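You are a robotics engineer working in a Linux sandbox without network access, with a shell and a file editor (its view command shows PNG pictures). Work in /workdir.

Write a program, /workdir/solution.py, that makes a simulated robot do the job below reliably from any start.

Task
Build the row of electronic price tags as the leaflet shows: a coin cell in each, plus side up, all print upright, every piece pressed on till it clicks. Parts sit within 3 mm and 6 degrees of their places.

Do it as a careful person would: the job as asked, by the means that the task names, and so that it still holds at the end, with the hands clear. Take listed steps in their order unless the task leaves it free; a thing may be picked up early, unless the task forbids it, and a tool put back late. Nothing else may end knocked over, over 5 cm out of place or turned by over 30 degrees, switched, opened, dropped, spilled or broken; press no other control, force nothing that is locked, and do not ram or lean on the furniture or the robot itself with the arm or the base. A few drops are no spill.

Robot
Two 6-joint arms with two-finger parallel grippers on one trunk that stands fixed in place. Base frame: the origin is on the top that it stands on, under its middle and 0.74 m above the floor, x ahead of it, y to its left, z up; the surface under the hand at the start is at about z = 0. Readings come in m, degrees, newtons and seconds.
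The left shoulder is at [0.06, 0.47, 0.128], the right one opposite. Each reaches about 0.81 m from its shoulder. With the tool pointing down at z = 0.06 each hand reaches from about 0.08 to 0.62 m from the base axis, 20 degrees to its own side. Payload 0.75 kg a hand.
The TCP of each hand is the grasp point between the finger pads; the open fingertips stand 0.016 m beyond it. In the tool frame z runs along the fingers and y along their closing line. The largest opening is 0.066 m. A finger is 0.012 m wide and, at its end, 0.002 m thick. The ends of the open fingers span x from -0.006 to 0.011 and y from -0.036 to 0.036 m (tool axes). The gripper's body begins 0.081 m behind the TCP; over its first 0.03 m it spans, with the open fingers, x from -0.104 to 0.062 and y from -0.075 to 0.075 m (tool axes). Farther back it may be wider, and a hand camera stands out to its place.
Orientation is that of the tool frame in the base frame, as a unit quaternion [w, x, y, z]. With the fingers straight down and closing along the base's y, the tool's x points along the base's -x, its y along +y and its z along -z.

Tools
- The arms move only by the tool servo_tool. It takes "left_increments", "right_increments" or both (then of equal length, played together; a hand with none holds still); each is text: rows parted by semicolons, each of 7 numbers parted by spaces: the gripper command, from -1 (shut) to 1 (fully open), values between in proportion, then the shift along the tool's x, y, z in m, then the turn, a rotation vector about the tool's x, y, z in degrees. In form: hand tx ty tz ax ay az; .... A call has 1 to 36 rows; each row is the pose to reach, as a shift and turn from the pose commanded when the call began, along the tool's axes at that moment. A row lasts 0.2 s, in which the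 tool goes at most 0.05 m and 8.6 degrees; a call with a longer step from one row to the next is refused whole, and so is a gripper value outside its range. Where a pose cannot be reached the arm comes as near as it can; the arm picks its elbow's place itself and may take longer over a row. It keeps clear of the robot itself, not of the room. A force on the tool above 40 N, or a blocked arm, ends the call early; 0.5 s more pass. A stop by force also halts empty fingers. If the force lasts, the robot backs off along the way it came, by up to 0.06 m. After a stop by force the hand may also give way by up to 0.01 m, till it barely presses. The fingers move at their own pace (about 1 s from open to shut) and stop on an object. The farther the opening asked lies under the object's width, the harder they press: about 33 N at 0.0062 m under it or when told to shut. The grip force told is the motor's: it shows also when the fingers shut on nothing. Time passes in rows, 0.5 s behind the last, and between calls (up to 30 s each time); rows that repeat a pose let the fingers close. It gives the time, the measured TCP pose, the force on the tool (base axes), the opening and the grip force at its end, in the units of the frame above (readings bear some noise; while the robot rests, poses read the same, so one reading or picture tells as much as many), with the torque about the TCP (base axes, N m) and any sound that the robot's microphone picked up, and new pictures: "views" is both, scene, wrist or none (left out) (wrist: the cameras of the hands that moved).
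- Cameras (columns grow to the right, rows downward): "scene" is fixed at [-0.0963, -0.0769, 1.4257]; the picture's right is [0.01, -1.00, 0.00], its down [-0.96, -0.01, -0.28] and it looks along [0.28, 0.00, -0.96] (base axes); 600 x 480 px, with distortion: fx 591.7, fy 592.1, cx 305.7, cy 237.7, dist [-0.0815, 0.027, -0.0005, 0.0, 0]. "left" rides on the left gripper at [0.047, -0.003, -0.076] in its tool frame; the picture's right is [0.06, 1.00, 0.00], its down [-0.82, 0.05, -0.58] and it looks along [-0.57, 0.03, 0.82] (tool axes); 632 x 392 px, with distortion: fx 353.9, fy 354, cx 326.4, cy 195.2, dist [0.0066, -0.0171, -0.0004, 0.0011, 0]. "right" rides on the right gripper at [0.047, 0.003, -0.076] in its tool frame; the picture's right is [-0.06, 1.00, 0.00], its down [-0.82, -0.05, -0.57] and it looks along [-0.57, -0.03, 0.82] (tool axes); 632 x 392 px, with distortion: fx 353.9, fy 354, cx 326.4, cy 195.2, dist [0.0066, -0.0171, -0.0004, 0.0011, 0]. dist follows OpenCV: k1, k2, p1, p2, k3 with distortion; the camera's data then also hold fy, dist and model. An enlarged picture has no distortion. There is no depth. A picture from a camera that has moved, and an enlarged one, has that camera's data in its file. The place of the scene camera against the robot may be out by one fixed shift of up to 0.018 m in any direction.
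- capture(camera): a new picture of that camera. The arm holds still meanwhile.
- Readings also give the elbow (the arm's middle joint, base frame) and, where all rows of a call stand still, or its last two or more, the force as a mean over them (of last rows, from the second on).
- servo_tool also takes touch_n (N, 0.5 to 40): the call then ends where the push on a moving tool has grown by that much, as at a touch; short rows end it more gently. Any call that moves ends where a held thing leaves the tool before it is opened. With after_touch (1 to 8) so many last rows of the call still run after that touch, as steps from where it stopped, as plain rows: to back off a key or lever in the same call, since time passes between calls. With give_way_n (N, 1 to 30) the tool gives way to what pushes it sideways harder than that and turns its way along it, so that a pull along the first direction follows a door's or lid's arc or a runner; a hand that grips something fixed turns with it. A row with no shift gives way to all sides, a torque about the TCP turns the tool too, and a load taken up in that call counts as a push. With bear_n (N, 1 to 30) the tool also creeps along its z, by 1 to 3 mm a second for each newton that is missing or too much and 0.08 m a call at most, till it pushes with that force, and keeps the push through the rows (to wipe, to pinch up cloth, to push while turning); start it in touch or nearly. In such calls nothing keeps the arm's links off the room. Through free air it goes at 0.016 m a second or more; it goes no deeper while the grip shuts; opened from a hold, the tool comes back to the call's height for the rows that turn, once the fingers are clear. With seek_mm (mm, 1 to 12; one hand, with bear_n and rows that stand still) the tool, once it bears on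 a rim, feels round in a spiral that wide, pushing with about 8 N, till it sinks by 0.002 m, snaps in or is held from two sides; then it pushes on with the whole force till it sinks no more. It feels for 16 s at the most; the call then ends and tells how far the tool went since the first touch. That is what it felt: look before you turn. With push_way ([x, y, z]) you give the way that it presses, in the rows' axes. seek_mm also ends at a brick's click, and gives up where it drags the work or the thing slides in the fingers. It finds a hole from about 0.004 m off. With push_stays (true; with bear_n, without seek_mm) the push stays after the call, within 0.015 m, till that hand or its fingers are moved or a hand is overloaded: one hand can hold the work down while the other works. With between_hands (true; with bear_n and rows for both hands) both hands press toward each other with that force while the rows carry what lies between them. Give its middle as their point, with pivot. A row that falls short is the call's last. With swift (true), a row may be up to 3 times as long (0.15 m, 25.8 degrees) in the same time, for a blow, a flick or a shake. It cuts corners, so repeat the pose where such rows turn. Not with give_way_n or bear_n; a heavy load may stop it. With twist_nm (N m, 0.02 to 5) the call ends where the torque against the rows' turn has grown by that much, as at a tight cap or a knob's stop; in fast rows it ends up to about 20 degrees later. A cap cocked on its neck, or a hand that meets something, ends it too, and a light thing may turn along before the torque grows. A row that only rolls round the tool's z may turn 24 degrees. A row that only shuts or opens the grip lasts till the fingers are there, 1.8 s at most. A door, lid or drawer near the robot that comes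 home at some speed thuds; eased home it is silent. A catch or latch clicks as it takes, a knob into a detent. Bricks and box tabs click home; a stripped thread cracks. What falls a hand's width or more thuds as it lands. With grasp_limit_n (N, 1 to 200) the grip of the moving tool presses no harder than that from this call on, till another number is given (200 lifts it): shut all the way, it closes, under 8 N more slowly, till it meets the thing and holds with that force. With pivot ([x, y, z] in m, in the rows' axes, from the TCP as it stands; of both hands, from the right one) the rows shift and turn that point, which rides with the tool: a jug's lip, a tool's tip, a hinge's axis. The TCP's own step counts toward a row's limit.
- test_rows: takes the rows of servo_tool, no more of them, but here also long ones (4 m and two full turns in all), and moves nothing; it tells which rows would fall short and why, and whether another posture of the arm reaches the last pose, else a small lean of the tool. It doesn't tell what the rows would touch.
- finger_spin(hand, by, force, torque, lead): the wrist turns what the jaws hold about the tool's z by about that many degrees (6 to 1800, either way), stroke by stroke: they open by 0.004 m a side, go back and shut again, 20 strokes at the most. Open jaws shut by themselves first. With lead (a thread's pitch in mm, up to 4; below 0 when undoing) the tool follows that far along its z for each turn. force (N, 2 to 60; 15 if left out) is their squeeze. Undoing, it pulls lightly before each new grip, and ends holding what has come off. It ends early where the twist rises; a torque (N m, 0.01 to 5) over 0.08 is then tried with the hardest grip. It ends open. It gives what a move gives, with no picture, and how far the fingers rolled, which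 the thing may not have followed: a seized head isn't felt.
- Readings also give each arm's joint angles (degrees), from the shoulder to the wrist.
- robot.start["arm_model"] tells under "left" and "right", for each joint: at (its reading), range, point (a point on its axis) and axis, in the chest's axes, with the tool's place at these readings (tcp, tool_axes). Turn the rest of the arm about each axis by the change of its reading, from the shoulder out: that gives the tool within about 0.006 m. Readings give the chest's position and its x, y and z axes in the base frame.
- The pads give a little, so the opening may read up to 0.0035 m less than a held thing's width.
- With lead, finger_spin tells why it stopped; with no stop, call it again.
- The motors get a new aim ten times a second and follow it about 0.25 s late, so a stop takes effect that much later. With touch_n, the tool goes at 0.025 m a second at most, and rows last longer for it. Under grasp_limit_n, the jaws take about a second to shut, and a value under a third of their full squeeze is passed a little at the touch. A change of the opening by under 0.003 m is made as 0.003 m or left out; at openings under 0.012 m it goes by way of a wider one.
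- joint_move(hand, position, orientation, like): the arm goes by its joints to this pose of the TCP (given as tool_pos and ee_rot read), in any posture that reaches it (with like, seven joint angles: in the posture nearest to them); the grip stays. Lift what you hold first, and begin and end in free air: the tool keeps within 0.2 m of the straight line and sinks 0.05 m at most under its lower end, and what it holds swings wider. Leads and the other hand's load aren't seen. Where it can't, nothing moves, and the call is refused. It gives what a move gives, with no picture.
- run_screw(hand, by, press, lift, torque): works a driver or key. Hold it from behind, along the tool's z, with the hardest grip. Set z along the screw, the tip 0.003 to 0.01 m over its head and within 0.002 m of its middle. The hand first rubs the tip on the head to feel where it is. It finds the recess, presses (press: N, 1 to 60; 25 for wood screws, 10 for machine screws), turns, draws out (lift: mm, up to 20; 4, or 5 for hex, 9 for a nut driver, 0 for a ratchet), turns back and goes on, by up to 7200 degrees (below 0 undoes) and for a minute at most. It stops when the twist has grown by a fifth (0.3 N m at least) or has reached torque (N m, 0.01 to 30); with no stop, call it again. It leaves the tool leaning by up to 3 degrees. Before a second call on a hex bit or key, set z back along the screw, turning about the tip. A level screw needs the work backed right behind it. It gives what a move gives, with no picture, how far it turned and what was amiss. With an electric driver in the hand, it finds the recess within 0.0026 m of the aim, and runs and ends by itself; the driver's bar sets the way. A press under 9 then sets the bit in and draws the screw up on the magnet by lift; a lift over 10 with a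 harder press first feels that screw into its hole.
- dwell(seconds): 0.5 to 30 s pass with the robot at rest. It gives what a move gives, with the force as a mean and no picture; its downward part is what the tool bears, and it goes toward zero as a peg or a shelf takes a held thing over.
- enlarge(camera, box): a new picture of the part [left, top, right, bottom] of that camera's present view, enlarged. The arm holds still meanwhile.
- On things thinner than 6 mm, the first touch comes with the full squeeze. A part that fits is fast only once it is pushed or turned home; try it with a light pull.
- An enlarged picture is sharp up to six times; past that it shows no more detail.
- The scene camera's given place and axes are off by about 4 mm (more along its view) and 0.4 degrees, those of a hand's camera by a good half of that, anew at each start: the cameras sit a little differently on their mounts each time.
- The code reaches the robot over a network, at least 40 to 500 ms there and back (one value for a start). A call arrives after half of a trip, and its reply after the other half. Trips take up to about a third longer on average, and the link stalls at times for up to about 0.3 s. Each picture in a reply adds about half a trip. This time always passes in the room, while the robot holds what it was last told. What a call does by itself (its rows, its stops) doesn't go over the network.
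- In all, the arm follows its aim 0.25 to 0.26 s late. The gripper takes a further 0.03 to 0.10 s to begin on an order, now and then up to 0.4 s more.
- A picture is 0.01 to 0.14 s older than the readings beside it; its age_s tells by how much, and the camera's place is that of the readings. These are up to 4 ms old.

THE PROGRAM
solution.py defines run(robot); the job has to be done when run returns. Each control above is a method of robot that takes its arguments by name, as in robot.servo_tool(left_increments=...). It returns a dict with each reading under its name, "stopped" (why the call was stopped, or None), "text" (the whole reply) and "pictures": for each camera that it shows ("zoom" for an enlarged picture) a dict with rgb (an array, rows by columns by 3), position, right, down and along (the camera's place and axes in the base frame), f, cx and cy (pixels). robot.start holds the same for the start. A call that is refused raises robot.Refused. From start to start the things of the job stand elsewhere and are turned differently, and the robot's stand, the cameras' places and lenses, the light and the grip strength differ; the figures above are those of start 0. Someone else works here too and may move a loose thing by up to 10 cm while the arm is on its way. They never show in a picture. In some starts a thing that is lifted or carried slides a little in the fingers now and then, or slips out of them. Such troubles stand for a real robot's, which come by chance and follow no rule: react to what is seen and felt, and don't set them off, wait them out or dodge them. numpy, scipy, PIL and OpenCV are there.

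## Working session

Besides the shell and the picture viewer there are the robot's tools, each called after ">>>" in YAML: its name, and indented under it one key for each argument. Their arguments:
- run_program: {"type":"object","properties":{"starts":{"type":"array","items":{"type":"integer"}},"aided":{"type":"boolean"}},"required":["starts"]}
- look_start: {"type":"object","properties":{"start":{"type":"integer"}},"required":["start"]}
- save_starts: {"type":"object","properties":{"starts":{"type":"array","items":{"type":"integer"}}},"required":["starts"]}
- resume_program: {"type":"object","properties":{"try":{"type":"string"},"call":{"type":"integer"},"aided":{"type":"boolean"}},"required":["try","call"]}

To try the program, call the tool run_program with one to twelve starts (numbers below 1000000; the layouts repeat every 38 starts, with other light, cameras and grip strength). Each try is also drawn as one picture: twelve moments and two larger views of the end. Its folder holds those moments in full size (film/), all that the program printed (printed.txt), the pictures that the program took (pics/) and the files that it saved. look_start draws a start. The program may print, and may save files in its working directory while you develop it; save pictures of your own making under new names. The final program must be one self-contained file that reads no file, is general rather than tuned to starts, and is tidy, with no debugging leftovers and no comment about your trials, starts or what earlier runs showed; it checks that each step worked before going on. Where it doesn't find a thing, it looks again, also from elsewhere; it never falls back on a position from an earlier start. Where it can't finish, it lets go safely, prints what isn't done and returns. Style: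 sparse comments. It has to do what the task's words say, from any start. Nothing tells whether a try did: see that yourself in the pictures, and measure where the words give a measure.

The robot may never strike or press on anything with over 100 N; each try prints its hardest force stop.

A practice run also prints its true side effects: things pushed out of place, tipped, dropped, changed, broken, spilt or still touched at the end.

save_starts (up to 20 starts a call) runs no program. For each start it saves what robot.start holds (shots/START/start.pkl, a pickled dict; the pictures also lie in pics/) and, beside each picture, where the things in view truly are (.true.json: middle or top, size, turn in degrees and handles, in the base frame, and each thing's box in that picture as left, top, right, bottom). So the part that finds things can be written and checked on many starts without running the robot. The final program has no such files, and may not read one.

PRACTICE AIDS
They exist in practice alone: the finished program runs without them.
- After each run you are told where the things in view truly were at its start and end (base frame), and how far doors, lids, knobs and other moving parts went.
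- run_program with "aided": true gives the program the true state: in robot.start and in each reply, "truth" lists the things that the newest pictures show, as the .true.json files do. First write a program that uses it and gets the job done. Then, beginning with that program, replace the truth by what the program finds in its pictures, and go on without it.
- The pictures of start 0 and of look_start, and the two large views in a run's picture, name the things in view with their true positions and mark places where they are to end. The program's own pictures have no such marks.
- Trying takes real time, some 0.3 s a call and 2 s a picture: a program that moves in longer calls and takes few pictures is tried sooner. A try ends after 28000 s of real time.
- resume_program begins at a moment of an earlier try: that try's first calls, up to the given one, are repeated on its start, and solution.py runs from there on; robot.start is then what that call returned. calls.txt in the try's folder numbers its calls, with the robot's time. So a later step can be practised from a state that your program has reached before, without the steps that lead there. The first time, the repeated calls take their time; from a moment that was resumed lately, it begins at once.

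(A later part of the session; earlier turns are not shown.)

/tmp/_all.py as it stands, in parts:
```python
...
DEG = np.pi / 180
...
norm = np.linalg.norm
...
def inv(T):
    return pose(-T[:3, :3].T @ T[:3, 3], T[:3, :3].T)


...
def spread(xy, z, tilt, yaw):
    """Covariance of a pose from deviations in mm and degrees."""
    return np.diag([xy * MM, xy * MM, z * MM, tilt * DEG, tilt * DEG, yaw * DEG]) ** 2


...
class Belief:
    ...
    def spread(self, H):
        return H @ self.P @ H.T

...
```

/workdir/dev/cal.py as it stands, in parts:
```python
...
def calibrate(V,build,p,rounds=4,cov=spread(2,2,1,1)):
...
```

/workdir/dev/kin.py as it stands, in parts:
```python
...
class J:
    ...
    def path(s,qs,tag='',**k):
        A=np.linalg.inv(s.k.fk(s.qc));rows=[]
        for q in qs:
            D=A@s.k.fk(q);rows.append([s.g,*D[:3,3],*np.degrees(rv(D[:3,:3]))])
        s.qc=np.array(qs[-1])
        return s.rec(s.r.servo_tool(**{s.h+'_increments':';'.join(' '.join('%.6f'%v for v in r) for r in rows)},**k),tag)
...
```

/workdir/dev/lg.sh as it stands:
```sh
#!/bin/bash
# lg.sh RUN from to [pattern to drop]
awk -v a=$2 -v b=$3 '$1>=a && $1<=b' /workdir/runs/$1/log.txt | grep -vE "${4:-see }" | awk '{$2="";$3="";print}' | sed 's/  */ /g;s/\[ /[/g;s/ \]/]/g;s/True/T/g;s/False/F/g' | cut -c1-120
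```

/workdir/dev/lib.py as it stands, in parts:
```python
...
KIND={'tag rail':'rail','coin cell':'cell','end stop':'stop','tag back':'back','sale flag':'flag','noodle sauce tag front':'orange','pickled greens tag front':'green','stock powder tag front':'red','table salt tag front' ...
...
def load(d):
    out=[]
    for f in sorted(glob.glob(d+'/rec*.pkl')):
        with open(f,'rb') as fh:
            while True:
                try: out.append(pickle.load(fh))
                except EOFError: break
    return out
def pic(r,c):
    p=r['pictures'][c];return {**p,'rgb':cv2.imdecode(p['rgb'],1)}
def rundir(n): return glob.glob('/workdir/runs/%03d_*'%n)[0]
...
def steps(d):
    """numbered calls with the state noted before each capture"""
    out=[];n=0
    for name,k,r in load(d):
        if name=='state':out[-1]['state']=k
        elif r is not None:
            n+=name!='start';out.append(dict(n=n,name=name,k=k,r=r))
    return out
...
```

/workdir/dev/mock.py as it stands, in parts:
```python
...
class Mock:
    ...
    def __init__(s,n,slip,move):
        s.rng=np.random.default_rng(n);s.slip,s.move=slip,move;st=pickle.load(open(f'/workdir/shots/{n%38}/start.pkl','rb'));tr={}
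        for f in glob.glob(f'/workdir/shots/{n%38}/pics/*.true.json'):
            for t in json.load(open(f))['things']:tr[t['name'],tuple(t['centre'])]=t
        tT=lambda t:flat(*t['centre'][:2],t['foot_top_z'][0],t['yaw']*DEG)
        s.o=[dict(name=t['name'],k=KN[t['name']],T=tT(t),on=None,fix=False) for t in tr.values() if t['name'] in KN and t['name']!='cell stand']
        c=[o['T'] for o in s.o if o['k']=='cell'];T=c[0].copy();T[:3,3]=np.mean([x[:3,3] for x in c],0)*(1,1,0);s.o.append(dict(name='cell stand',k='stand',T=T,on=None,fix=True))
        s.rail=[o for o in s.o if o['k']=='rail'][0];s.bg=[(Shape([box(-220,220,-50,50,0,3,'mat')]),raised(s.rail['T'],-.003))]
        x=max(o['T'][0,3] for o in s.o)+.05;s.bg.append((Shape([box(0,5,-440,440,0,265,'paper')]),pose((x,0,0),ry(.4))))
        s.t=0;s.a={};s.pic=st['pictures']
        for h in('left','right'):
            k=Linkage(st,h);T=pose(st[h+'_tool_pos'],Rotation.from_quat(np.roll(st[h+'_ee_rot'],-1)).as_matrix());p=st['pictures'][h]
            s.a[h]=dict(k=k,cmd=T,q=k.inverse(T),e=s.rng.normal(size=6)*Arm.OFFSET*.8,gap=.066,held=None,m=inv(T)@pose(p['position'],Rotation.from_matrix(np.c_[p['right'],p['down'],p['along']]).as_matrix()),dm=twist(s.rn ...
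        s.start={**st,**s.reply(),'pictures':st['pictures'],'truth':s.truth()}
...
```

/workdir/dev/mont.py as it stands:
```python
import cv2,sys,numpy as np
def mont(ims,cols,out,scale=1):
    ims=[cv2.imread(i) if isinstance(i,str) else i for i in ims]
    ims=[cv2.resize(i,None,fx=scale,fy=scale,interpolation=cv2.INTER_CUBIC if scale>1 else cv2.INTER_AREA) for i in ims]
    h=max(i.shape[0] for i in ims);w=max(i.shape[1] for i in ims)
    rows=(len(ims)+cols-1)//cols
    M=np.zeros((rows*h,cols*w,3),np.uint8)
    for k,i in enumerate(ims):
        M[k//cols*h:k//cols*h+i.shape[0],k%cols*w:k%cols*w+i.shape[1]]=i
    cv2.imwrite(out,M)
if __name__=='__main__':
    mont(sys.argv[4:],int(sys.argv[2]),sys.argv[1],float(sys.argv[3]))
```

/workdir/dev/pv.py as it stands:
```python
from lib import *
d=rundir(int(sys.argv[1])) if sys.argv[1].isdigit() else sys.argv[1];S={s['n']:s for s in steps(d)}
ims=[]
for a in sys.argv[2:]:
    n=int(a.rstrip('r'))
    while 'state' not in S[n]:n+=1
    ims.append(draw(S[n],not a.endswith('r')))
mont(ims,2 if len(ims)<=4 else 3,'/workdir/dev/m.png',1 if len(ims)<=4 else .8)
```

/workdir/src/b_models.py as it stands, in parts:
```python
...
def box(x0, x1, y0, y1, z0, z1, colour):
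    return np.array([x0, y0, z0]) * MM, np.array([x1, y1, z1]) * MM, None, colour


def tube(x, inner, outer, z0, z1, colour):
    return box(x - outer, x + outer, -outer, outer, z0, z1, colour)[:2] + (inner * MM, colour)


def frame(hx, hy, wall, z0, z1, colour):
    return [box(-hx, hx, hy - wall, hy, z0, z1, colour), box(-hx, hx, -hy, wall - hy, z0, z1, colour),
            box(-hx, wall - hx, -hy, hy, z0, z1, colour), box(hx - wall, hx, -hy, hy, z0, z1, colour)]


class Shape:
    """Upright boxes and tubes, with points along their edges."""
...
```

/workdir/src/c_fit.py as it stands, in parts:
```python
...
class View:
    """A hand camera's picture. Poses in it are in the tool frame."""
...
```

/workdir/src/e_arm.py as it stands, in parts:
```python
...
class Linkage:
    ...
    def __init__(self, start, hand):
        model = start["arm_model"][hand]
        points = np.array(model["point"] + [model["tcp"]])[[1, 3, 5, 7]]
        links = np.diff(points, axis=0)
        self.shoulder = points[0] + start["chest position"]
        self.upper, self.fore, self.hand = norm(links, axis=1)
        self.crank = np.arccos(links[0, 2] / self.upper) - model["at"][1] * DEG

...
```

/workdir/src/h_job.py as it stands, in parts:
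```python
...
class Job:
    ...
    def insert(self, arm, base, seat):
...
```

```bash
cd /workdir; dev/lg.sh 015_start31 163 420 | grep -E "miss cell|push (30|25)|NO CL|left|!!" | grep -v "pick" | cut -c1-100 | head -48; echo; dev/lg.sh 015_start13 29 96 xxx | head -50
```

```text
179 miss cell [0.1 0.1 3.9 -1.9 -0. 0.2] T T true 0.0 0.6 3 yaw 0 tilt 2
182 miss cell [-0.2 0.3 2. -2.3 0.1 -0.2] T T true 0.0 0.6 1 yaw -1 tilt 2
184 left
185 miss cell [0.7 0. 1.8 -2.4 0.7 -0.1] T T true -0.0 -0.6 1 yaw 0 tilt 0
193 push 25 [-1.29, -4.35, 25.76] 0 [0.9 -0.6 0.6 -0.2 0.5 0.4]
194 push 30 [-0.47, -3.11, 30.46] 0 [1.5 -0.8 0.7 -0.1 0.7 0.4]
197 left
198 miss cell [0.6 -0.3 2.1 -1.1 0.8 -0.] T T true -0.0 -0.4 1 yaw 0 tilt 0
206 push 25 [5.31, -6.91, 24.42] 0 [5.9 1.1 0.3 -0.1 1.8 0.4]
207 push 30 [11.59, 0.68, 32.43] 0 [8.1 1.5 0.6 -0.4 2.4 0.5]
210 NO CLICK cell
211 miss cell [0.6 -0.3 2. -1.1 0.8 -0.] F T true 0.0 0.6 1 yaw 0 tilt 0
238 miss cell [-1.7 0.9 7.9 -1.9 0.4 0.3] T T true -1.9 1.7 6 yaw 0 tilt 3
241 miss cell [-0.1 0.1 1.6 -6.7 0.5 0.] T T true 0.0 0.6 1 yaw 0 tilt 0
243 left
244 miss cell [-0. 0.5 2.1 -6.8 0.4 0.] T T true 0.0 0.6 1 yaw 0 tilt 0
252 push 25 [1.25, 4.57, 27.79] 0 [0.4 -0.7 1.8 0.6 -0.4 -0.2]
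253 push 30 [-3.09, -1.75, 31.69] 0 [0.3 -0.8 1.9 0.9 -0.7 -0.3]
256 left
257 miss cell [0.5 -0.4 2.3 -4.6 1.4 0.2] T T true 1.0 0.6 1 yaw 0 tilt 0
265 push 25 [-4.27, -4.63, 24.84] 0 [0.9 -1.4 3.7 0.7 -0.2 -0.3]
266 push 30 [-2.39, -1.1, 31.18] 0 [0.8 -1.5 3.8 0.8 -0.3 -0.3]
269 NO CLICK cell
270 miss cell [0.5 -0.3 2.4 -3. 1.5 -0.] T T true -0.0 -0.4 1 yaw 0 tilt 0
288 miss cell [-1.5 -0.4 5.5 -0.8 -0.2 0.3] T T true -2.0 -0.3 3 yaw 0 tilt 1
291 miss cell [-0.5 -0.1 2.5 -0. -0.1 -0.2] T T true -0.0 -0.4 1 yaw 0 tilt 1
293 left
294 miss cell [-0.4 0.1 2.4 -0.4 -0. -0.4] T T true -0.0 -0.4 1 yaw 0 tilt 0
302 push 25 [0.08, 1.26, 27.28] 0 [0.5 -0.5 0.9 0.5 -0.6 -0.5]
303 push 30 [1.59, 4.22, 34.32] 0 [0.5 -0.6 1. 0.6 -0.8 -0.6]
306 left
307 miss cell [0.4 -0.6 2.6 -2. 0.6 -0.1] T T true 1.0 -0.4 1 yaw 0 tilt 0
315 push 25 [-4.14, -5.63, 25.21] 0 [0.4 -0.2 0.9 0.4 -0.8 -0.5]
316 push 30 [1.73, 4.24, 33.71] 0 [0.4 -0.3 1. 0.5 -0.8 -0.5]
319 NO CLICK cell
320 miss cell [0.4 -1. 3. -3.1 1.1 -0.] T T true -0.0 -0.4 1 yaw 0 tilt 0
336 miss cell [0.8 0.5 4.9 -0.2 0.2 -0.2] T T true 1.1 1.6 2 yaw 0 tilt 3
339 miss cell [0.2 0.5 3.8 -4. 0.4 0.1] T T true 0.1 1.6 1 yaw 0 tilt 5
341 left
342 miss cell [0.1 -0.3 3.3 -1.9 0.6 0.2] T T true 0.0 0.6 1 yaw 0 tilt 0
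350 push 25 [1.05, -0.79, 27.96] 0 [0.6 0.5 0.6 0.2 -0.1 -0.1]
351 push 30 [8.58, 10.7, 35.24] 0 [0.7 0.5 0.6 0.4 -0.2 -0.3]
354 left
355 miss cell [0.4 -1. 3.2 -3.2 1.2 -0.] T T true 1.0 -0.4 1 yaw 0 tilt 0
363 push 25 [-0.49, 0.17, 27.61] 0 [0.3 0.3 1.5 0.4 -0.3 -0.2]
364 push 30 [1.71, 4.7, 33.94] 0 [0.4 0.1 1.4 0.5 -0.6 -0.3]
367 NO CLICK cell
368 miss cell [0.4 -1.2 3.5 -3.5 1.4 -0.1] T T true -0.0 -0.4 1 yaw 0 tilt 0

29 see back 0.81 597 [-0. -0.2 0. 0.3 -0.2 0.] 0
29 see rail 0.94 522 [0.1 0. 0.1 0.1 0.2 0.] 0
29 miss back [0.5 0. -1.1 0.3 -0.4 -0.1] T T true -0.2 -0.9 0 yaw 0 tilt 0
29 SEATED back 0
30 see back 0.82 597 [-0. 0. -0. 0. 0. 0.] 0
30 see rail 0.96 505 [-1.4 0. 0.8 -0.1 -0.1 0.] 3
30 miss back [0.8 0.1 -1.1 0.3 -0.4 -0.1] T T true -0.2 -0.9 0 yaw 0 tilt 0
30 PLAN back [0.202 0.409 0.] -0.057 left -0.54
33 see back 0.91 582 [-2.3 -2.1 2.4 0.1 0.1 -0.] 5
33 pick miss back [0.4 1.4 49. 0.1 -0.5 -0.2]
34 !! servo_tool None left hand out of reach, approached as far as the arm can: row 3 (row 3: the arm would meet the rob
35 see back 0.91 587 [-0.4 0.4 1.1 0.3 0.2 0.1] 2
35 pick miss back [0.4 0.5 31.8 -0. -0.3 -0.]
36 !! servo_tool None left hand out of reach, approached as far as the arm can: row 1 (row 1: the arm would meet the rob
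37 see back 0.91 587 [-0.1 -0. 0.3 0.2 0. 0.] 0
37 pick miss back [0.3 0.6 31.5 -0.1 -0.3 -0.]
38 !! servo_tool None left hand out of reach, approached as far as the arm can: row 1 (row 1: the arm would meet the rob
39 see back 0.89 588 [0. -0. 0.3 0.1 -0. 0.] 0
39 pick miss back [0.2 0.7 31.4 -0.1 -0.3 -0.1]
40 !! servo_tool None left hand out of reach, approached as far as the arm can: row 1 (row 1: the arm would meet the rob
41 see back 0.91 588 [-0. 0.1 0.2 0.2 -0.1 -0.] 0
41 pick miss back [0.1 0.9 31.3 -0.1 -0.3 -0.1]
42 !! servo_tool None left hand out of reach, approached as far as the arm can: row 1 (row 1: the arm would meet the rob
43 see back 0.91 588 [-0.3 -0.2 0.2 0.1 0.1 0.] 2
43 pick miss back [-0.2 0.8 31.1 -0.1 -0.3 -0.1]
44 !! servo_tool None left hand out of reach, approached as far as the arm can: row 1 (row 1: the arm would meet the rob
45 see back 0.93 589 [-0.2 -0.2 0.1 -0.1 0.1 0.] 1
45 pick miss back [-0.1 1. 31. -0.2 -0.2 -0.]
46 !! servo_tool None left hand out of reach, approached as far as the arm can: row 1 (row 1: the arm would meet the rob
47 see back 0.92 588 [-0.1 0. 0. 0.1 -0. 0.] 0
47 pick miss back [-0.2 1.1 30.9 -0.1 -0.3 -0.1]
48 !! servo_tool None left hand out of reach, approached as far as the arm can: row 1 (row 1: the arm would meet the rob
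49 shut 0.0
50 PLAN back [0.202 0.409 0.] -0.057 left -0.54
53 see back 0.91 588 [-0. -0.3 0.2 -0.5 -0.3 -0.1] 0
53 pick miss back [-3.6 2.5 56.8 0.9 0.8 -0.2]
54 !! servo_tool None left hand out of reach, approached as far as the arm can: row 2 (row 2: the arm would meet the rob
55 see back 0.92 587 [-0.4 0. 0. 0.6 -0.2 -0.] 1
55 pick miss back [-6.4 2.9 54.2 0.6 1.5 -0.1]
56 !! servo_tool None left hand out of reach, approached as far as the arm can: row 1 (row 1: the arm would meet the rob
57 see back 0.93 586 [0.1 -0.1 -0. 0.1 -0.4 -0.] 1
57 pick miss back [-6.4 3.1 54.1 0.6 1.7 -0.1]
58 !! servo_tool None left hand out of reach, approached as far as the arm can: row 1 (row 1: the arm would meet the rob
59 see back 0.92 586 [-0. -0.1 0.1 0.1 -0.3 0.] 0
59 pick miss back [-6.5 3.2 54. 0.6 1.8 -0.1]
60 !! servo_tool None left hand out of reach, approached as far as the arm can: row 1 (row 1: the arm would meet the rob
61 see back 0.91 589 [0.1 0.2 0.2 0. 0.3 -0.] 1
61 pick miss back [-7.5 4.5 53.9 0.8 2. -0.2]
62 !! servo_tool None left hand out of reach, approached as far as the arm can: row 1 (row 1: the arm would meet the rob
63 see back 0.91 589 [0. 0.1 0.1 0. 0.3 0.] 1
```

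```bash
cd /workdir; dev/lg.sh 015_start5 88 135 xxx | head -64; grep -h -B4 -A2 "heard: pop" runs/015*/log.txt | cut -c1-130
```

```text
88 see rail 0.95 468 [-0.1 0.1 1.2 0.1 0.2 -0.1] 1
88 see back 0.81 597 [0. -0.1 -0.3 0.2 -0. -0.] 0
88 see orange 1.0 248 [0. -0.1 -0.5 0.3 -0.1 -0.] 1
88 miss back [0.1 0.1 -1. 0. -0.4 0.2] T T true -0.0 1.0 0 yaw 1 tilt 0
88 SEATED back 0
89 see rail 0.97 469 [-0.4 0. 0.6 -0. 0.2 -0.] 1
89 see back 0.8 597 [0.1 -0. -0.1 -0.1 0. -0.] 0
89 see orange 1.0 250 [0.1 -0.1 -0.2 0.3 -0.1 0.] 1
89 miss back [0.1 0.1 -1.1 -0. -0.4 0.2] T T true -0.0 1.0 0 yaw 1 tilt 0
89 PLAN back [0.373 0.41 -0.] 0.135 right -0.88
93 lost back 0.38 501
93 lost back 0.45 437
93 lost rail 0.41 434
93 lost cell 0.29 75
93 see cell 0.91 56 [-4.3 -10.3 -4.2 -3.1 -0.2 -1.4] 4
98 LOST back [0.373 0.41 -0.] [([0.267, 0.203, 0.013], 0), ([0.269, 0.125, 0.013], 0), ([0.272, 0.011, 0.013], 0), ([0.3
98 PLAN back [0.267 0.203 0.007] 0.135 right -0.88
101 see back 0.63 224 [4.3 -11.1 -11. 0.7 -2.3 -1.2] 17
101 lost cell 0.4 40
101 see rail 0.64 220 [-0.9 4.1 -0.3 1.5 -0.6 0.3] 91
101 lost cell 0.34 58
101 lost back 0.28 281
105 LOST back [0.267 0.203 0.007] [([0.267, 0.203, 0.013], 0), ([0.269, 0.125, 0.013], 0), ([0.272, 0.011, 0.013], 0), (
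105 PLAN back [0.267 0.203 0.007] 0.135 right -0.88
107 lost back 0.43 235
107 lost cell 0.34 59
107 see rail 0.75 334 [-1.7 1.4 -2.6 6.4 0.2 -0.4] 51
107 lost cell 0.21 61
107 lost back 0.31 369
112 LOST back [0.267 0.203 0.007] [([0.267, 0.203, 0.013], 0), ([0.269, 0.125, 0.013], 0), ([0.272, 0.011, 0.013], 0), (
112 PLAN back [0.267 0.203 0.007] 0.135 left -0.8
115 see back 0.86 438 [1.8 -0. 0.7 0.5 0.5 0.3] 1
115 lost back 0.19 383
115 lost back 0.26 273
115 lost rail 0.27 413
115 pick miss back [-1.4 2.6 51.3 -0.3 -0.5 -0.3]
117 see back 0.82 582 [-0.2 0.1 0.2 -0.1 -0.9 0.1] 2
117 lost back 0.21 266
117 lost back 0.2 282
117 lost rail 0.31 296
117 pick miss back [-2.2 -0.3 18.9 -0.1 0.8 -0.1]
119 see back 0.71 589 [0.3 0.1 0.1 0. -0.2 -0.] 0
119 lost back 0.18 275
119 lost back 0.29 210
119 lost rail 0.49 112
119 pick miss back [1. -0.2 -0.5 -0.1 -0. -0.2]
120 shut 0.0367
122 see back 0.72 559 [0. 0.1 -0.1 0.2 -0.2 0.] 0
122 lost back 0.0 0
122 lost back 0.48 100
122 lost rail 0.48 291
122 held [-1.2 -0.2 0.2 0.2 -0.1 0.2]
124 see back 0.71 561 [-0.1 0. 0. 0.2 0.1 0.] 0
124 lost rail 0.39 38
124 see black 0.91 127 [-0.1 3.1 1.3 0.4 -0.2 -0.] 10
126 see back 0.7 560 [-0.2 0. 0.1 0. 0.2 -0.1] 0
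126 lost rail 0.5 234
127 hover
128 see back 0.69 559 [-0.1 -0. 0.1 -0. -0.3 -0.1] 0
128 lost rail 0.54 196
128 miss back [1.2 -1.7 8.3 0.2 -0.5 -0.3] T F true -270.0 0.0 1 yaw 0 tilt 10
130 down
131 see back 0.73 556 [-0.3 -0. 0.3 -0.1 -0.2 -0.1] 1
131 see rail 0.92 127 [-1.4 -0.7 5. -0.5 -0.8 -0.2] 3
 385  708 p120 hover
 386  708 p121    see back 0.81 552 [ 0.5  0.   0.5  0.3 -5.5  0. ] 46
 386  708 p121    lost rail 0.47 198
 386  708 p121   miss back [ 3.   2.7  5.9  0.5 -6.3  0. ] True False true -270.0 -0.4 5 yaw 0 tilt 6
 387  710 p121 !! servo_tool None heard: pop
 387  710 p121 hover
 388  710 p122    see back 0.83 546 [ 0.7 -0.   0.4  0.  -4.4 -0.3] 32
```

```bash
cd /workdir/dev; cat > /tmp/a.py <<'E'
import sys;sys.path.insert(0,'/workdir/dev')
from lib import *
from collections import Counter
for s in (0,5,13,31):
    st=pickle.load(open(f'/workdir/shots/{s}/start.pkl','rb'))
    print(s,[(round(Linkage(st,h).crank/DEG,1),round(st['arm_model'][h]['at'][1])) for h in('left','right')])
k=Linkage(st,'left');print(k.upper,k.fore,k.hand,st['arm_model']['left']['range'])
for r in('015_start0','015_start31'):
    C=Counter()
    for f in sorted(glob.glob(f'/workdir/runs/{r}/rec*.pkl'))[:2]:
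        fh=open(f,'rb')
        while True:
            try:n,k,x=pickle.load(fh)
            except EOFError:break
            for t in (x or {}).get('truth',[]):
                if t['tilt']==0 and t['centre'][2]<.024 and t['name'] in KIND:C[KIND[t['name']].replace('orange','F').replace('green','F').replace('red','F').replace('black','F'),round(t['foot_top_z'][0]*1e3),round(t['centre'][2]*1e3),round(t['foot_top_z'][1]*1e3),round(t['size'][2]*1e3)]+=1
    print(r,sorted((k,v) for k,v in C.items() if v>2))
E
python3 /tmp/a.py; ls ../runs/015_start0/ ../runs/008_start1 | head -30
```

```text
0 [(np.float64(11.2), 33), (np.float64(11.2), -4)]
5 [(np.float64(11.2), -4), (np.float64(25.7), -18)]
13 [(np.float64(11.2), 41), (np.float64(11.2), -2)]
31 [(np.float64(11.2), 35), (np.float64(18.6), -15)]
0.30590626015170075 0.30002809868410657 0.19976070684696728 [[-175.0, 175.0], [-104.0, 70.0], [0.0, 0.0], [2.0, 178.0], [-175.0, 175.0], [-105.0, 126.0], [-175.0, 175.0]]
015_start0 [(('F', 0, 5, 9, 9), 4061), (('F', 0, 5, 10, 9), 3), (('F', 16, 20, 25, 9), 195), (('F', 16, 21, 25, 9), 3107), (('F', 17, 22, 26, 9), 4), (('F', 17, 22, 27, 9), 3), (('back', 0, 6, 11, 11), 358), (('back', 7, 12, 18, 11), 343), (('back', 7, 13, 18, 11), 6874), (('back', 8, 13, 19, 11), 4), (('back', 8, 14, 19, 11), 13), (('back', 10, 15, 21, 11), 5), (('cell', 10, 12, 15, 5), 170), (('cell', 10, 13, 15, 5), 387), (('cell', 12, 14, 17, 5), 3), (('cell', 13, 15, 18, 5), 9), (('cell', 13, 16, 18, 5), 5950), (('flag', 0, 8, 16, 16), 1172), (('flag', 7, 15, 23, 16), 731), (('flag', 8, 16, 24, 16), 6), (('rail', 3, 6, 10, 7), 509), (('rail', 3, 7, 10, 7), 1409), (('stand', 0, 7, 13, 13), 711), (('stop', 0, 8, 16, 16), 2523), (('stop', 7, 15, 23, 16), 623), (('stop', 10, 18, 26, 16), 41)]
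015_start31 [(('F', 0, 5, 9, 9), 2647), (('F', 15, 20, 25, 9), 70), (('F', 16, 20, 25, 9), 59), (('back', 0, 6, 11, 11), 271), (('back', 5, 11, 17, 11), 4), (('back', 7, 12, 18, 11), 91), (('back', 7, 13, 18, 11), 1317), (('back', 8, 14, 19, 11), 16), (('back', 15, 21, 26, 11), 3), (('cell', 10, 12, 15, 5), 54), (('cell', 10, 13, 15, 5), 109), (('cell', 13, 16, 18, 5), 3825), (('flag', 0, 8, 16, 16), 1587), (('rail', 3, 6, 10, 7), 91), (('rail', 3, 7, 10, 7), 348), (('stand', 0, 7, 13, 13), 1003), (('stop', 0, 8, 16, 16), 3174)]
../runs/008_start1:
calls.txt
film.png
log.pkl
printed.txt
solution.py

../runs/015_start0/:
calls.txt
film
film.png
log.txt
pics
printed.txt
rec00.pkl
rec01.pkl
rec02.pkl
solution.py
```

```bash
cd /workdir/dev; cat > /tmp/b.py <<'E'
import sys;sys.path.insert(0,'/workdir/dev')
from lib import *
S=[s for s in steps(rundir(13)) if s['name']=='enlarge' and 'state' in s]
ims=[pic(s['r'],'zoom')['rgb'][...,::-1] for s in S if s['state']['things'][0][0] in('back',)]
print(len(ims))
mont(ims[:6],3,'/workdir/dev/m.png',1)
E
python3 /tmp/b.py; grep -n "enlarge" ../runs/00[4-8]*/calls.txt | head -5 | cut -c1-150; ls ../runs/015_start0/film
```

```text
7
../runs/004_start1/calls.txt:1:1 0.2 s enlarge
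../runs/004_start1/calls.txt:2:2 0.7 s enlarge
../runs/004_start1/calls.txt:3:3 1.1 s enlarge
../runs/004_start1/calls.txt:4:4 1.6 s enlarge
../runs/004_start1/calls.txt:5:5 2.0 s enlarge
00_0s.png
01_74s.png
02_161s.png
03_314s.png
04_595s.png
05_817s.png
06_1007s.png
07_1321s.png
08_1805s.png
09_2221s.png
10_2594s.png
11_2912s.png
```

View /workdir/dev/m.png

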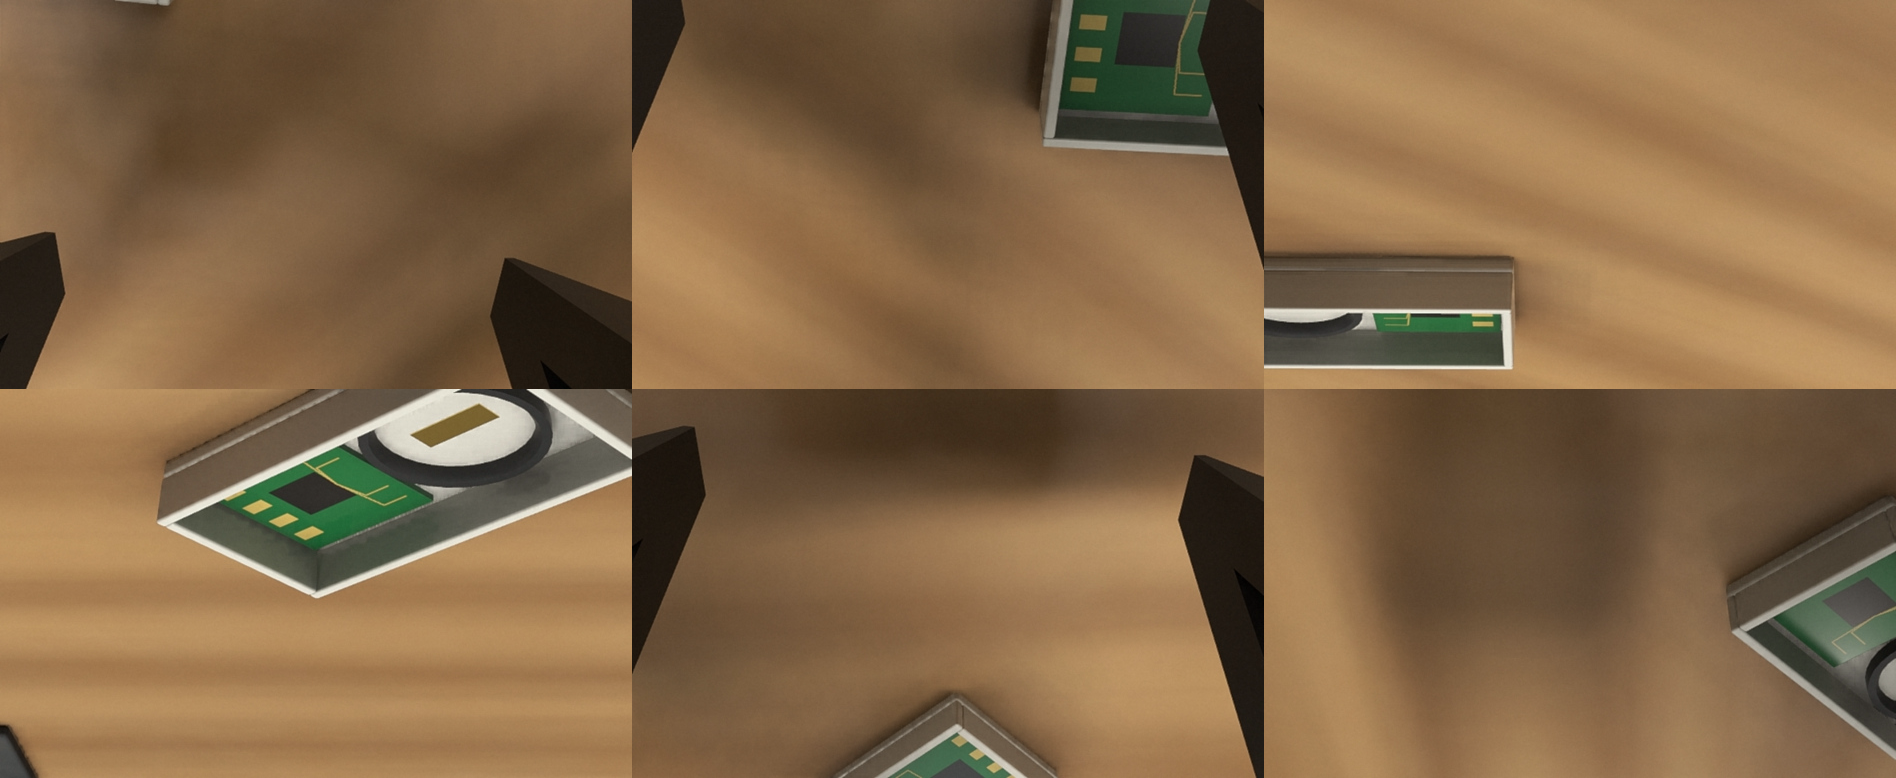

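```bash
cd /workdir/dev; cat cal2.py | head -60
```

```text
from cal import *
D=data()
for d in('runs/010_start0',):pass
def rail(p,k):return Shape([box(-p['e'],p['e'],-p['hw'],p['hw'],0,p['fl'],'floor'),box(-p['e'],p['e'],p['wi'],p['wo'],p['fl'],7,'rib'),box(-p['e'],p['e'],-p['wo'],-p['wi'],p['fl'],7,'rib')]+[box(s*x-p['rw'],s*x+p['rw'],-p['wi'],p['wi'],p['fl'],p['rh'],'rib') for x in(18,96,174,196) for s in(-1,1)])
V=D['rail']
for s in (0,2,5,13,31):
    for v in views('runs/009_start%d'%s):
        if v.T[2,3]<.15:
            T=trueT([t for t in v.r['truth'] if t['name']=='tag rail'][0]);G=inv(v.T)@T;piv=apply(inv(T),v.T[:3,3])*(1,0,0);A=adjoint(pose(piv))
            f=Fit(v,SHAPES['rail'],G,A@spread(6,5,2.5,3)@A.T);v.zoom=False
            if f.quality>.7:V.append([v,f.T,'rail'])
print(len(V))
for sub in ([v for v in V if v[0].zoom],[v for v in V if not v[0].zoom]):
    calibrate(sub,rail,dict(e=198.6,hw=22.4,wo=22.2,fl=3.7,wi=19.8,rw=2.2,rh=7),cov=spread(3,2,1,.3))
import json
for s in range(38):
    T={}
    for f in glob.glob(f'shots/{s}/pics/*.true.json'):
        j=json.load(open(f));j=j if isinstance(j,list) else j.get('things',j)
        for t in j: T[(t['name'],tuple(t['centre']))]=t
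    print(s,{t['yaw'] for t in T.values() if t['name']=='coin cell'},end='; ')
S=steps('runs/012_start0');ims=[]
for s in S:
    if 'state' in s and any(k=='cell' and h for k,T,h,*_ in s['state']['things']):ims.append(pic(s['r'],s['state']['hand'])['rgb'][:250,170:480,::-1])
mont(ims[::max(1,len(ims)//15)][:15],5,'dev/m.png')
```

```bash
cd /workdir/dev; cat cal.py; python3 pv.py ../runs/015_start0 24r 60r 81 203r 206 209r 1040r 1192r 1410r
```

```text
from lib import *
def data():
    D={}
    def add(kind,v,G):D.setdefault('front' if kind in FRONTS else kind,[]).append([v,G,kind])
    for s in steps('runs/013_start0'):
        if 'state' not in s:continue
        st=s['state'];z=s['name']=='enlarge';v=View(pic(s['r'],'zoom' if z else st['hand']),st['mount'],st['gap']);v.zoom=z
        for kind,T,*_ in st['things']:
            if kind=='back' and norm(T[:2,3]-(.274,.255))<.01:T=flat(.212,.265,0,-50*DEG)
            G=inv(st['pose'])@T;P=apply(G,SHAPES[kind].points)
            if (v.sees(v.project(P))&(norm(P-v.mount[:3,3],axis=1)<.25)).mean()>(.1 if kind=='rail' else .4):add(kind,v,G)
    for s in steps('runs/012_start0')[:56]:
        if 'state' not in s:continue
        st=s['state'];v=View(pic(s['r'],st['hand']),st['mount'],st['gap']);v.zoom=False
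        for kind,T,*_ in st['things']:
            G=inv(st['pose'])@T
            if kind=='back' and norm(G[:3,3])<.09 and s['n'] in(5,7,9,12,15,45,47,48,53):add(kind,v,G)
    st,log=pickle.load(open('runs/008_start1/log.pkl','rb'))
    for l in log:
        r=l['r'];h=l['h']
        if h in r.get('pictures',{}):
            p=r['pictures'][h];Tt=toolT(r,h);M=inv(Tt)@camT(p);t=min([t for t in st['truth'] if t['name']==('tag rail' if l['tag']=='rail' else l['tag'])],key=lambda t:norm(t['centre']-Tt[:3,3]))
            v=View(p,M,.066);v.zoom=False;k=KIND[t['name']]
            if k=='rail':continue
            G=Fit(v,SHAPES[k],inv(Tt)@trueT(t),spread(6,6,3,3)).T;add(k,v,G)
        elif l['tag']=='zoom' and k!='rail':
            v=View(r['pictures']['zoom'],M,.066);v.zoom=True;add(k,v,G)
    return D
def calibrate(V,build,p,rounds=4,cov=spread(2,2,1,1)):
    keys=list(p);V=[list(v) for v in V]
    for it in range(rounds):
        A=np.eye(len(keys)+1)/1.0**2;b=np.zeros(len(keys)+1);Q=[];cache={}
        for item in V:
            v,G,kind=item
            if kind not in cache:
                sh=build(p,kind);cache[kind]=sh,np.stack([(build({**p,k:p[k]+1e-5},kind).points-sh.points)/1e-5 for k in keys],-1)
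            sh,dP=cache[kind]
            f=Fit(v,sh,G,cov if it==0 else spread(.7,.7,.7,.3))
            Q.append(f.quality)
            if f.quality<.45:continue
            item[1]=f.T
            seen=visible_edges(v,sh,f.T);e=Edges(v,f.T,*seen,9);place,wt=e.peaks()
            near=wt*np.exp(-.5*(place/(2.5 if it<rounds-1 else 1.5))**2);tot=near.sum(1)+1e-9;w=tot/(tot+.15)/2;d=(near*place).sum(1)/tot
            idx=[np.abs(sh.points-x).sum(1).argmin() for x in seen[0]]
            a=v.read(v.sharp,np.stack([e.uv+2*e.normal,e.uv-2*e.normal],1)).sum(2);dark=(a[:,1]-a[:,0])/(a.sum(1)+1)
            Jt=np.c_[np.einsum('nk,nkj->nj',e.J[:,:3],dP[idx]),dark]
            Hpp=e.J.T@(e.J*w[:,None])+np.linalg.inv(spread(5,5,3,3));Hpt=e.J.T@(Jt*w[:,None]);K=np.linalg.solve(Hpp,Hpt)
            A+=Jt.T@(Jt*w[:,None])-Hpt.T@K;b+=Jt.T@(w*d)-K.T@(e.J.T@(w*d))
        x=np.linalg.solve(A,b)
        for k,dx in zip(keys,x):p[k]+=dx
    sd=np.sqrt(np.diag(np.linalg.inv(A)))
    print(' '.join('%s=%.2f(%.2f)'%(k,p[k],s) for k,s in zip(keys,sd)),'bias %.2f'%x[-1]);print(np.round(Q,2))
    return V,p
if __name__=='__main__':
    D=data();print({k:len(v) for k,v in D.items()})
    def back(p,k):return Shape(frame(36,19,p['wall'],0,11,'white')+[box(p['wall']-36,36-p['wall'],p['wall']-19,19-p['wall'],0,p['fl'],'tray'),tube(p['rx'],p['ri'],p['ro'],p['fl'],p['rh'],'ring'),
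        box(p['g0'],p['g1'],-p['gy'],p['gy'],p['fl'],p['fl']+.1,'gold'),box(p['b0'],p['b1'],-p['by'],p['by'],p['fl'],p['bh'],'board'),box(p['c0'],p['c1'],p['cy0'],p['cy1'],p['bh'],p['bh']+.1,'chip')])
    def rail(p,k):return Shape([box(-199,199,-22.5,22.5,0,p['fl'],'floor'),box(-199,199,p['wi'],22.5,p['fl'],7,'rib'),box(-199,199,-22.5,-p['wi'],p['fl'],7,'rib')]+[box(s*p[x]-p['rw'],s*p[x]+p['rw'],-p['wi'],p['wi'],p['fl'],p['rh'],'rib') for x in('r1','r2','r3','r4') for s in(-1,1)])
    def front(p,k):return Shape([box(-36,36,-19,19,p['lip'],p['top'],k),box(-33.8,33.8,-16.8,16.8,0,p['lip'],k),box(p['x0'],p['x1'],p['y0'],p['y1'],p['top'],p['top']+.05,'screen'),box(p['x0'],p['x1'],p['y1'],p['y2'],p['top'],p['top']+.05,'header')])
    def flag(p,k):return Shape([box(-p['hx'],p['hx'],-19,19,0,p['top'],'pink'),box(-p['sx'],p['sx'],p['y0'],p['y1'],p['top'],p['top']+.05,'white')])
    def stop(p,k):return Shape([box(-p['hx'],p['hx'],-19,19,0,p['top'],'yellow')])
    def cell(p,k):return Shape([tube(0,0,12.25,0,p['top'],'steel')])
    out={}
    for k,b,p in(('back',back,dict(wall=1.9,fl=2,rx=-12,ri=12.9,ro=15.4,rh=6,g0=-19,g1=-5,gy=2.5,b0=5.3,b1=33.3,by=15.1,bh=3.7,c0=13.7,c1=24.5,cy0=-5.2,cy1=5.2)),
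        ('rail',rail,dict(fl=4,wi=19.9,rw=2.2,rh=7,r1=18,r2=96,r3=174,r4=196)),('cell',cell,dict(top=5))):
        V,p=calibrate(D[k],b,p,cov=spread(3,2,1,1 if k!='rail' else .3));out[k]=[overlay(v,[Fit(v,b(p,kind),G,spread(.5,.5,.5,.3))],1) for v,G,kind in V if v.zoom]
    mont(out['back'][-2:]+out['rail'][:1]+out['rail'][5:6]+out['cell'][:2],2,'dev/m.png',1.25)
```

View /workdir/dev/m.png

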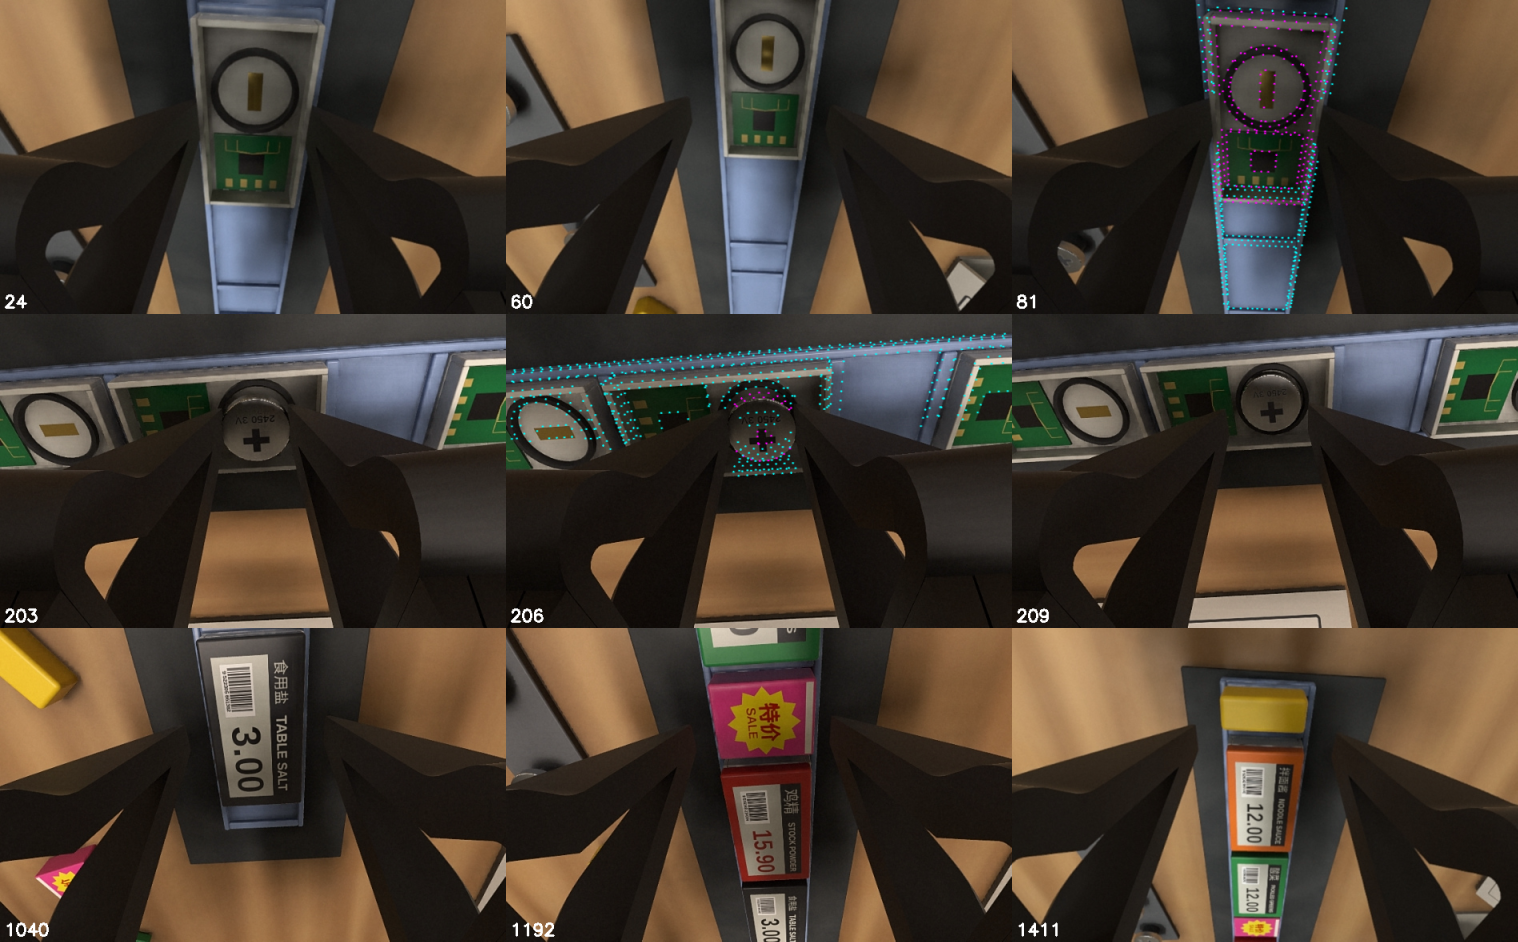

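```bash
cd /workdir/dev; cat > cal3.py <<'E'
from cal import *
def lazy(d,last):
    n=0;cur=None
    for f in sorted(glob.glob(d+'/rec*.pkl')):
        fh=open(f,'rb')
        while True:
            try:name,k,r=pickle.load(fh)
            except EOFError:break
            if name=='state':yield dict(n=n,r=cur,state=k)
            elif r is not None:n+=name!='start';cur=r
            if n>last:return
def back(p,k=0):return Shape(frame(36,19,p['wall'],0,11,'white')+[box(p['wall']-36,36-p['wall'],p['wall']-19,19-p['wall'],0,2,'tray'),tube(-12,p['ri'],p['ro'],2,p['rh'],'ring'),tube(-12,0,p['ri']+.01,2,p['dz'],'white'),
        box(-12-p['gx'],-12+p['gx'],-p['gy'],p['gy'],p['gz']-.1,p['gz'],'gold'),box(p['b0'],p['b1'],-p['by'],p['by'],2,p['bh'],'board'),box(p['c0'],p['c1'],p['cy0'],p['cy1'],p['bh'],p['bh']+.1,'chip')])
if __name__=='__main__':
  B=[]
  for d,last in(('015_start0',232),('015_start31',208),('015_start5',88)):
    for s in lazy('/workdir/runs/'+d,last):
        st=s['state']
        if s['n']%2:continue
        v=None
        for kind,T,held,*_ in st['things']:
            G=inv(st['pose'])@T
            if kind=='back' and norm(G[:3,3])<.11 and not any(k=='cell' and norm(U[:3,3]-T[:3,3])<.04 for k,U,*_ in st['things']):
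                v=v or View(pic(s['r'],st['hand']),st['mount'],st['gap']);B.append([v,G,kind])
  print(len(B))
  calibrate(B[::2],back,dict(wall=2,ri=13.1,ro=15.1,rh=6,dz=2.5,gx=7,gy=2.5,gz=2.8,b0=5.4,b1=33.4,by=15,bh=3.7,c0=13.8,c1=24.4,cy0=-5.3,cy1=5),cov=spread(1,1,1,1))
E
python3 cal3.py | cut -c1-420
```

```text
93Traceback (most recent call last):
  File "/workdir/dev/cal3.py", line 26, in <module>
    calibrate(B[::2],back,dict(wall=2,ri=13.1,ro=15.1,rh=6,dz=2.5,gx=7,gy=2.5,gz=2.8,b0=5.4,b1=33.4,by=15,bh=3.7,c0=13.8,c1=24.4,cy0=-5.3,cy1=5),cov=spread(1,1,1,1))
    ~~~~~~~~~^^^^^^^^^^^^^^^^^^^^^^^^^^^^^^^^^^^^^^^^^^^^^^^^^^^^^^^^^^^^^^^^^^^^^^^^^^^^^^^^^^^^^^^^^^^^^^^^^^^^^^^^^^^^^^^^^^^^^^^^^^^^^^^^^^^^^^^^^^^^^^^^^^^^^^^^
  File "/workdir/dev/cal.py", line 36, in calibrate
    sh=build(p,kind);cache[kind]=sh,np.stack([(build({**p,k:p[k]+1e-5},kind).points-sh.points)/1e-5 for k in keys],-1)
                                               ~~~~~~~~~~~~~~~~~~~~~~~~~~~~~~~~~~~~^~~~~~~~~~
ValueError: operands could not be broadcast together with shapes (1256,3) (1264,3) 
```

```bash
cd /workdir/dev; sed -i 's/gx=7,gy=2.5,gz=2.8/gx=7.02,gy=2.51,gz=2.8/; s/dz=2.5,/dz=2.51,/; s/wall=2,/wall=2.02,/;s/,bh=3.7,/,bh=3.71,/;s/by=15,/by=15.02,/;s/cy0=-5.3,cy1=5)/cy0=-5.31,cy1=5)/' cal3.py; sed -i "s/(build({\*\*p,k:p\[k\]+1e-5},kind).points-sh.points)\/1e-5/(build({**p,k:p[k]+1e-7},kind).points-sh.points)\/1e-7/" cal.py; python3 cal3.py 2>&1| cut -c1-420
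```

```text
93
wall=2.05(0.01) ri=13.11(0.01) ro=14.91(0.02) rh=6.45(0.04) dz=2.60(0.07) gx=6.95(0.05) gy=2.42(0.02) gz=3.24(0.11) b0=5.66(0.03) b1=33.84(0.07) by=15.06(0.02) bh=3.43(0.07) c0=14.17(0.07) c1=24.60(0.07) cy0=-5.40(0.04) cy1=4.86(0.04) bias -0.53
[0.38 0.7  0.82 0.84 0.   0.   0.   0.   0.   0.79 0.44 0.77 0.72 0.74 0.8  0.8  0.72 0.   0.   0.74 0.8  0.8  0.84 0.   0.   0.   0.72 0.75 0.76 0.77 0.78 0.84 0.84 0.73 0.78 0.8  0.69 0.71 0.76
 0.73 0.83 0.   0.   0.87 0.82 0.71 0.8 ]
```

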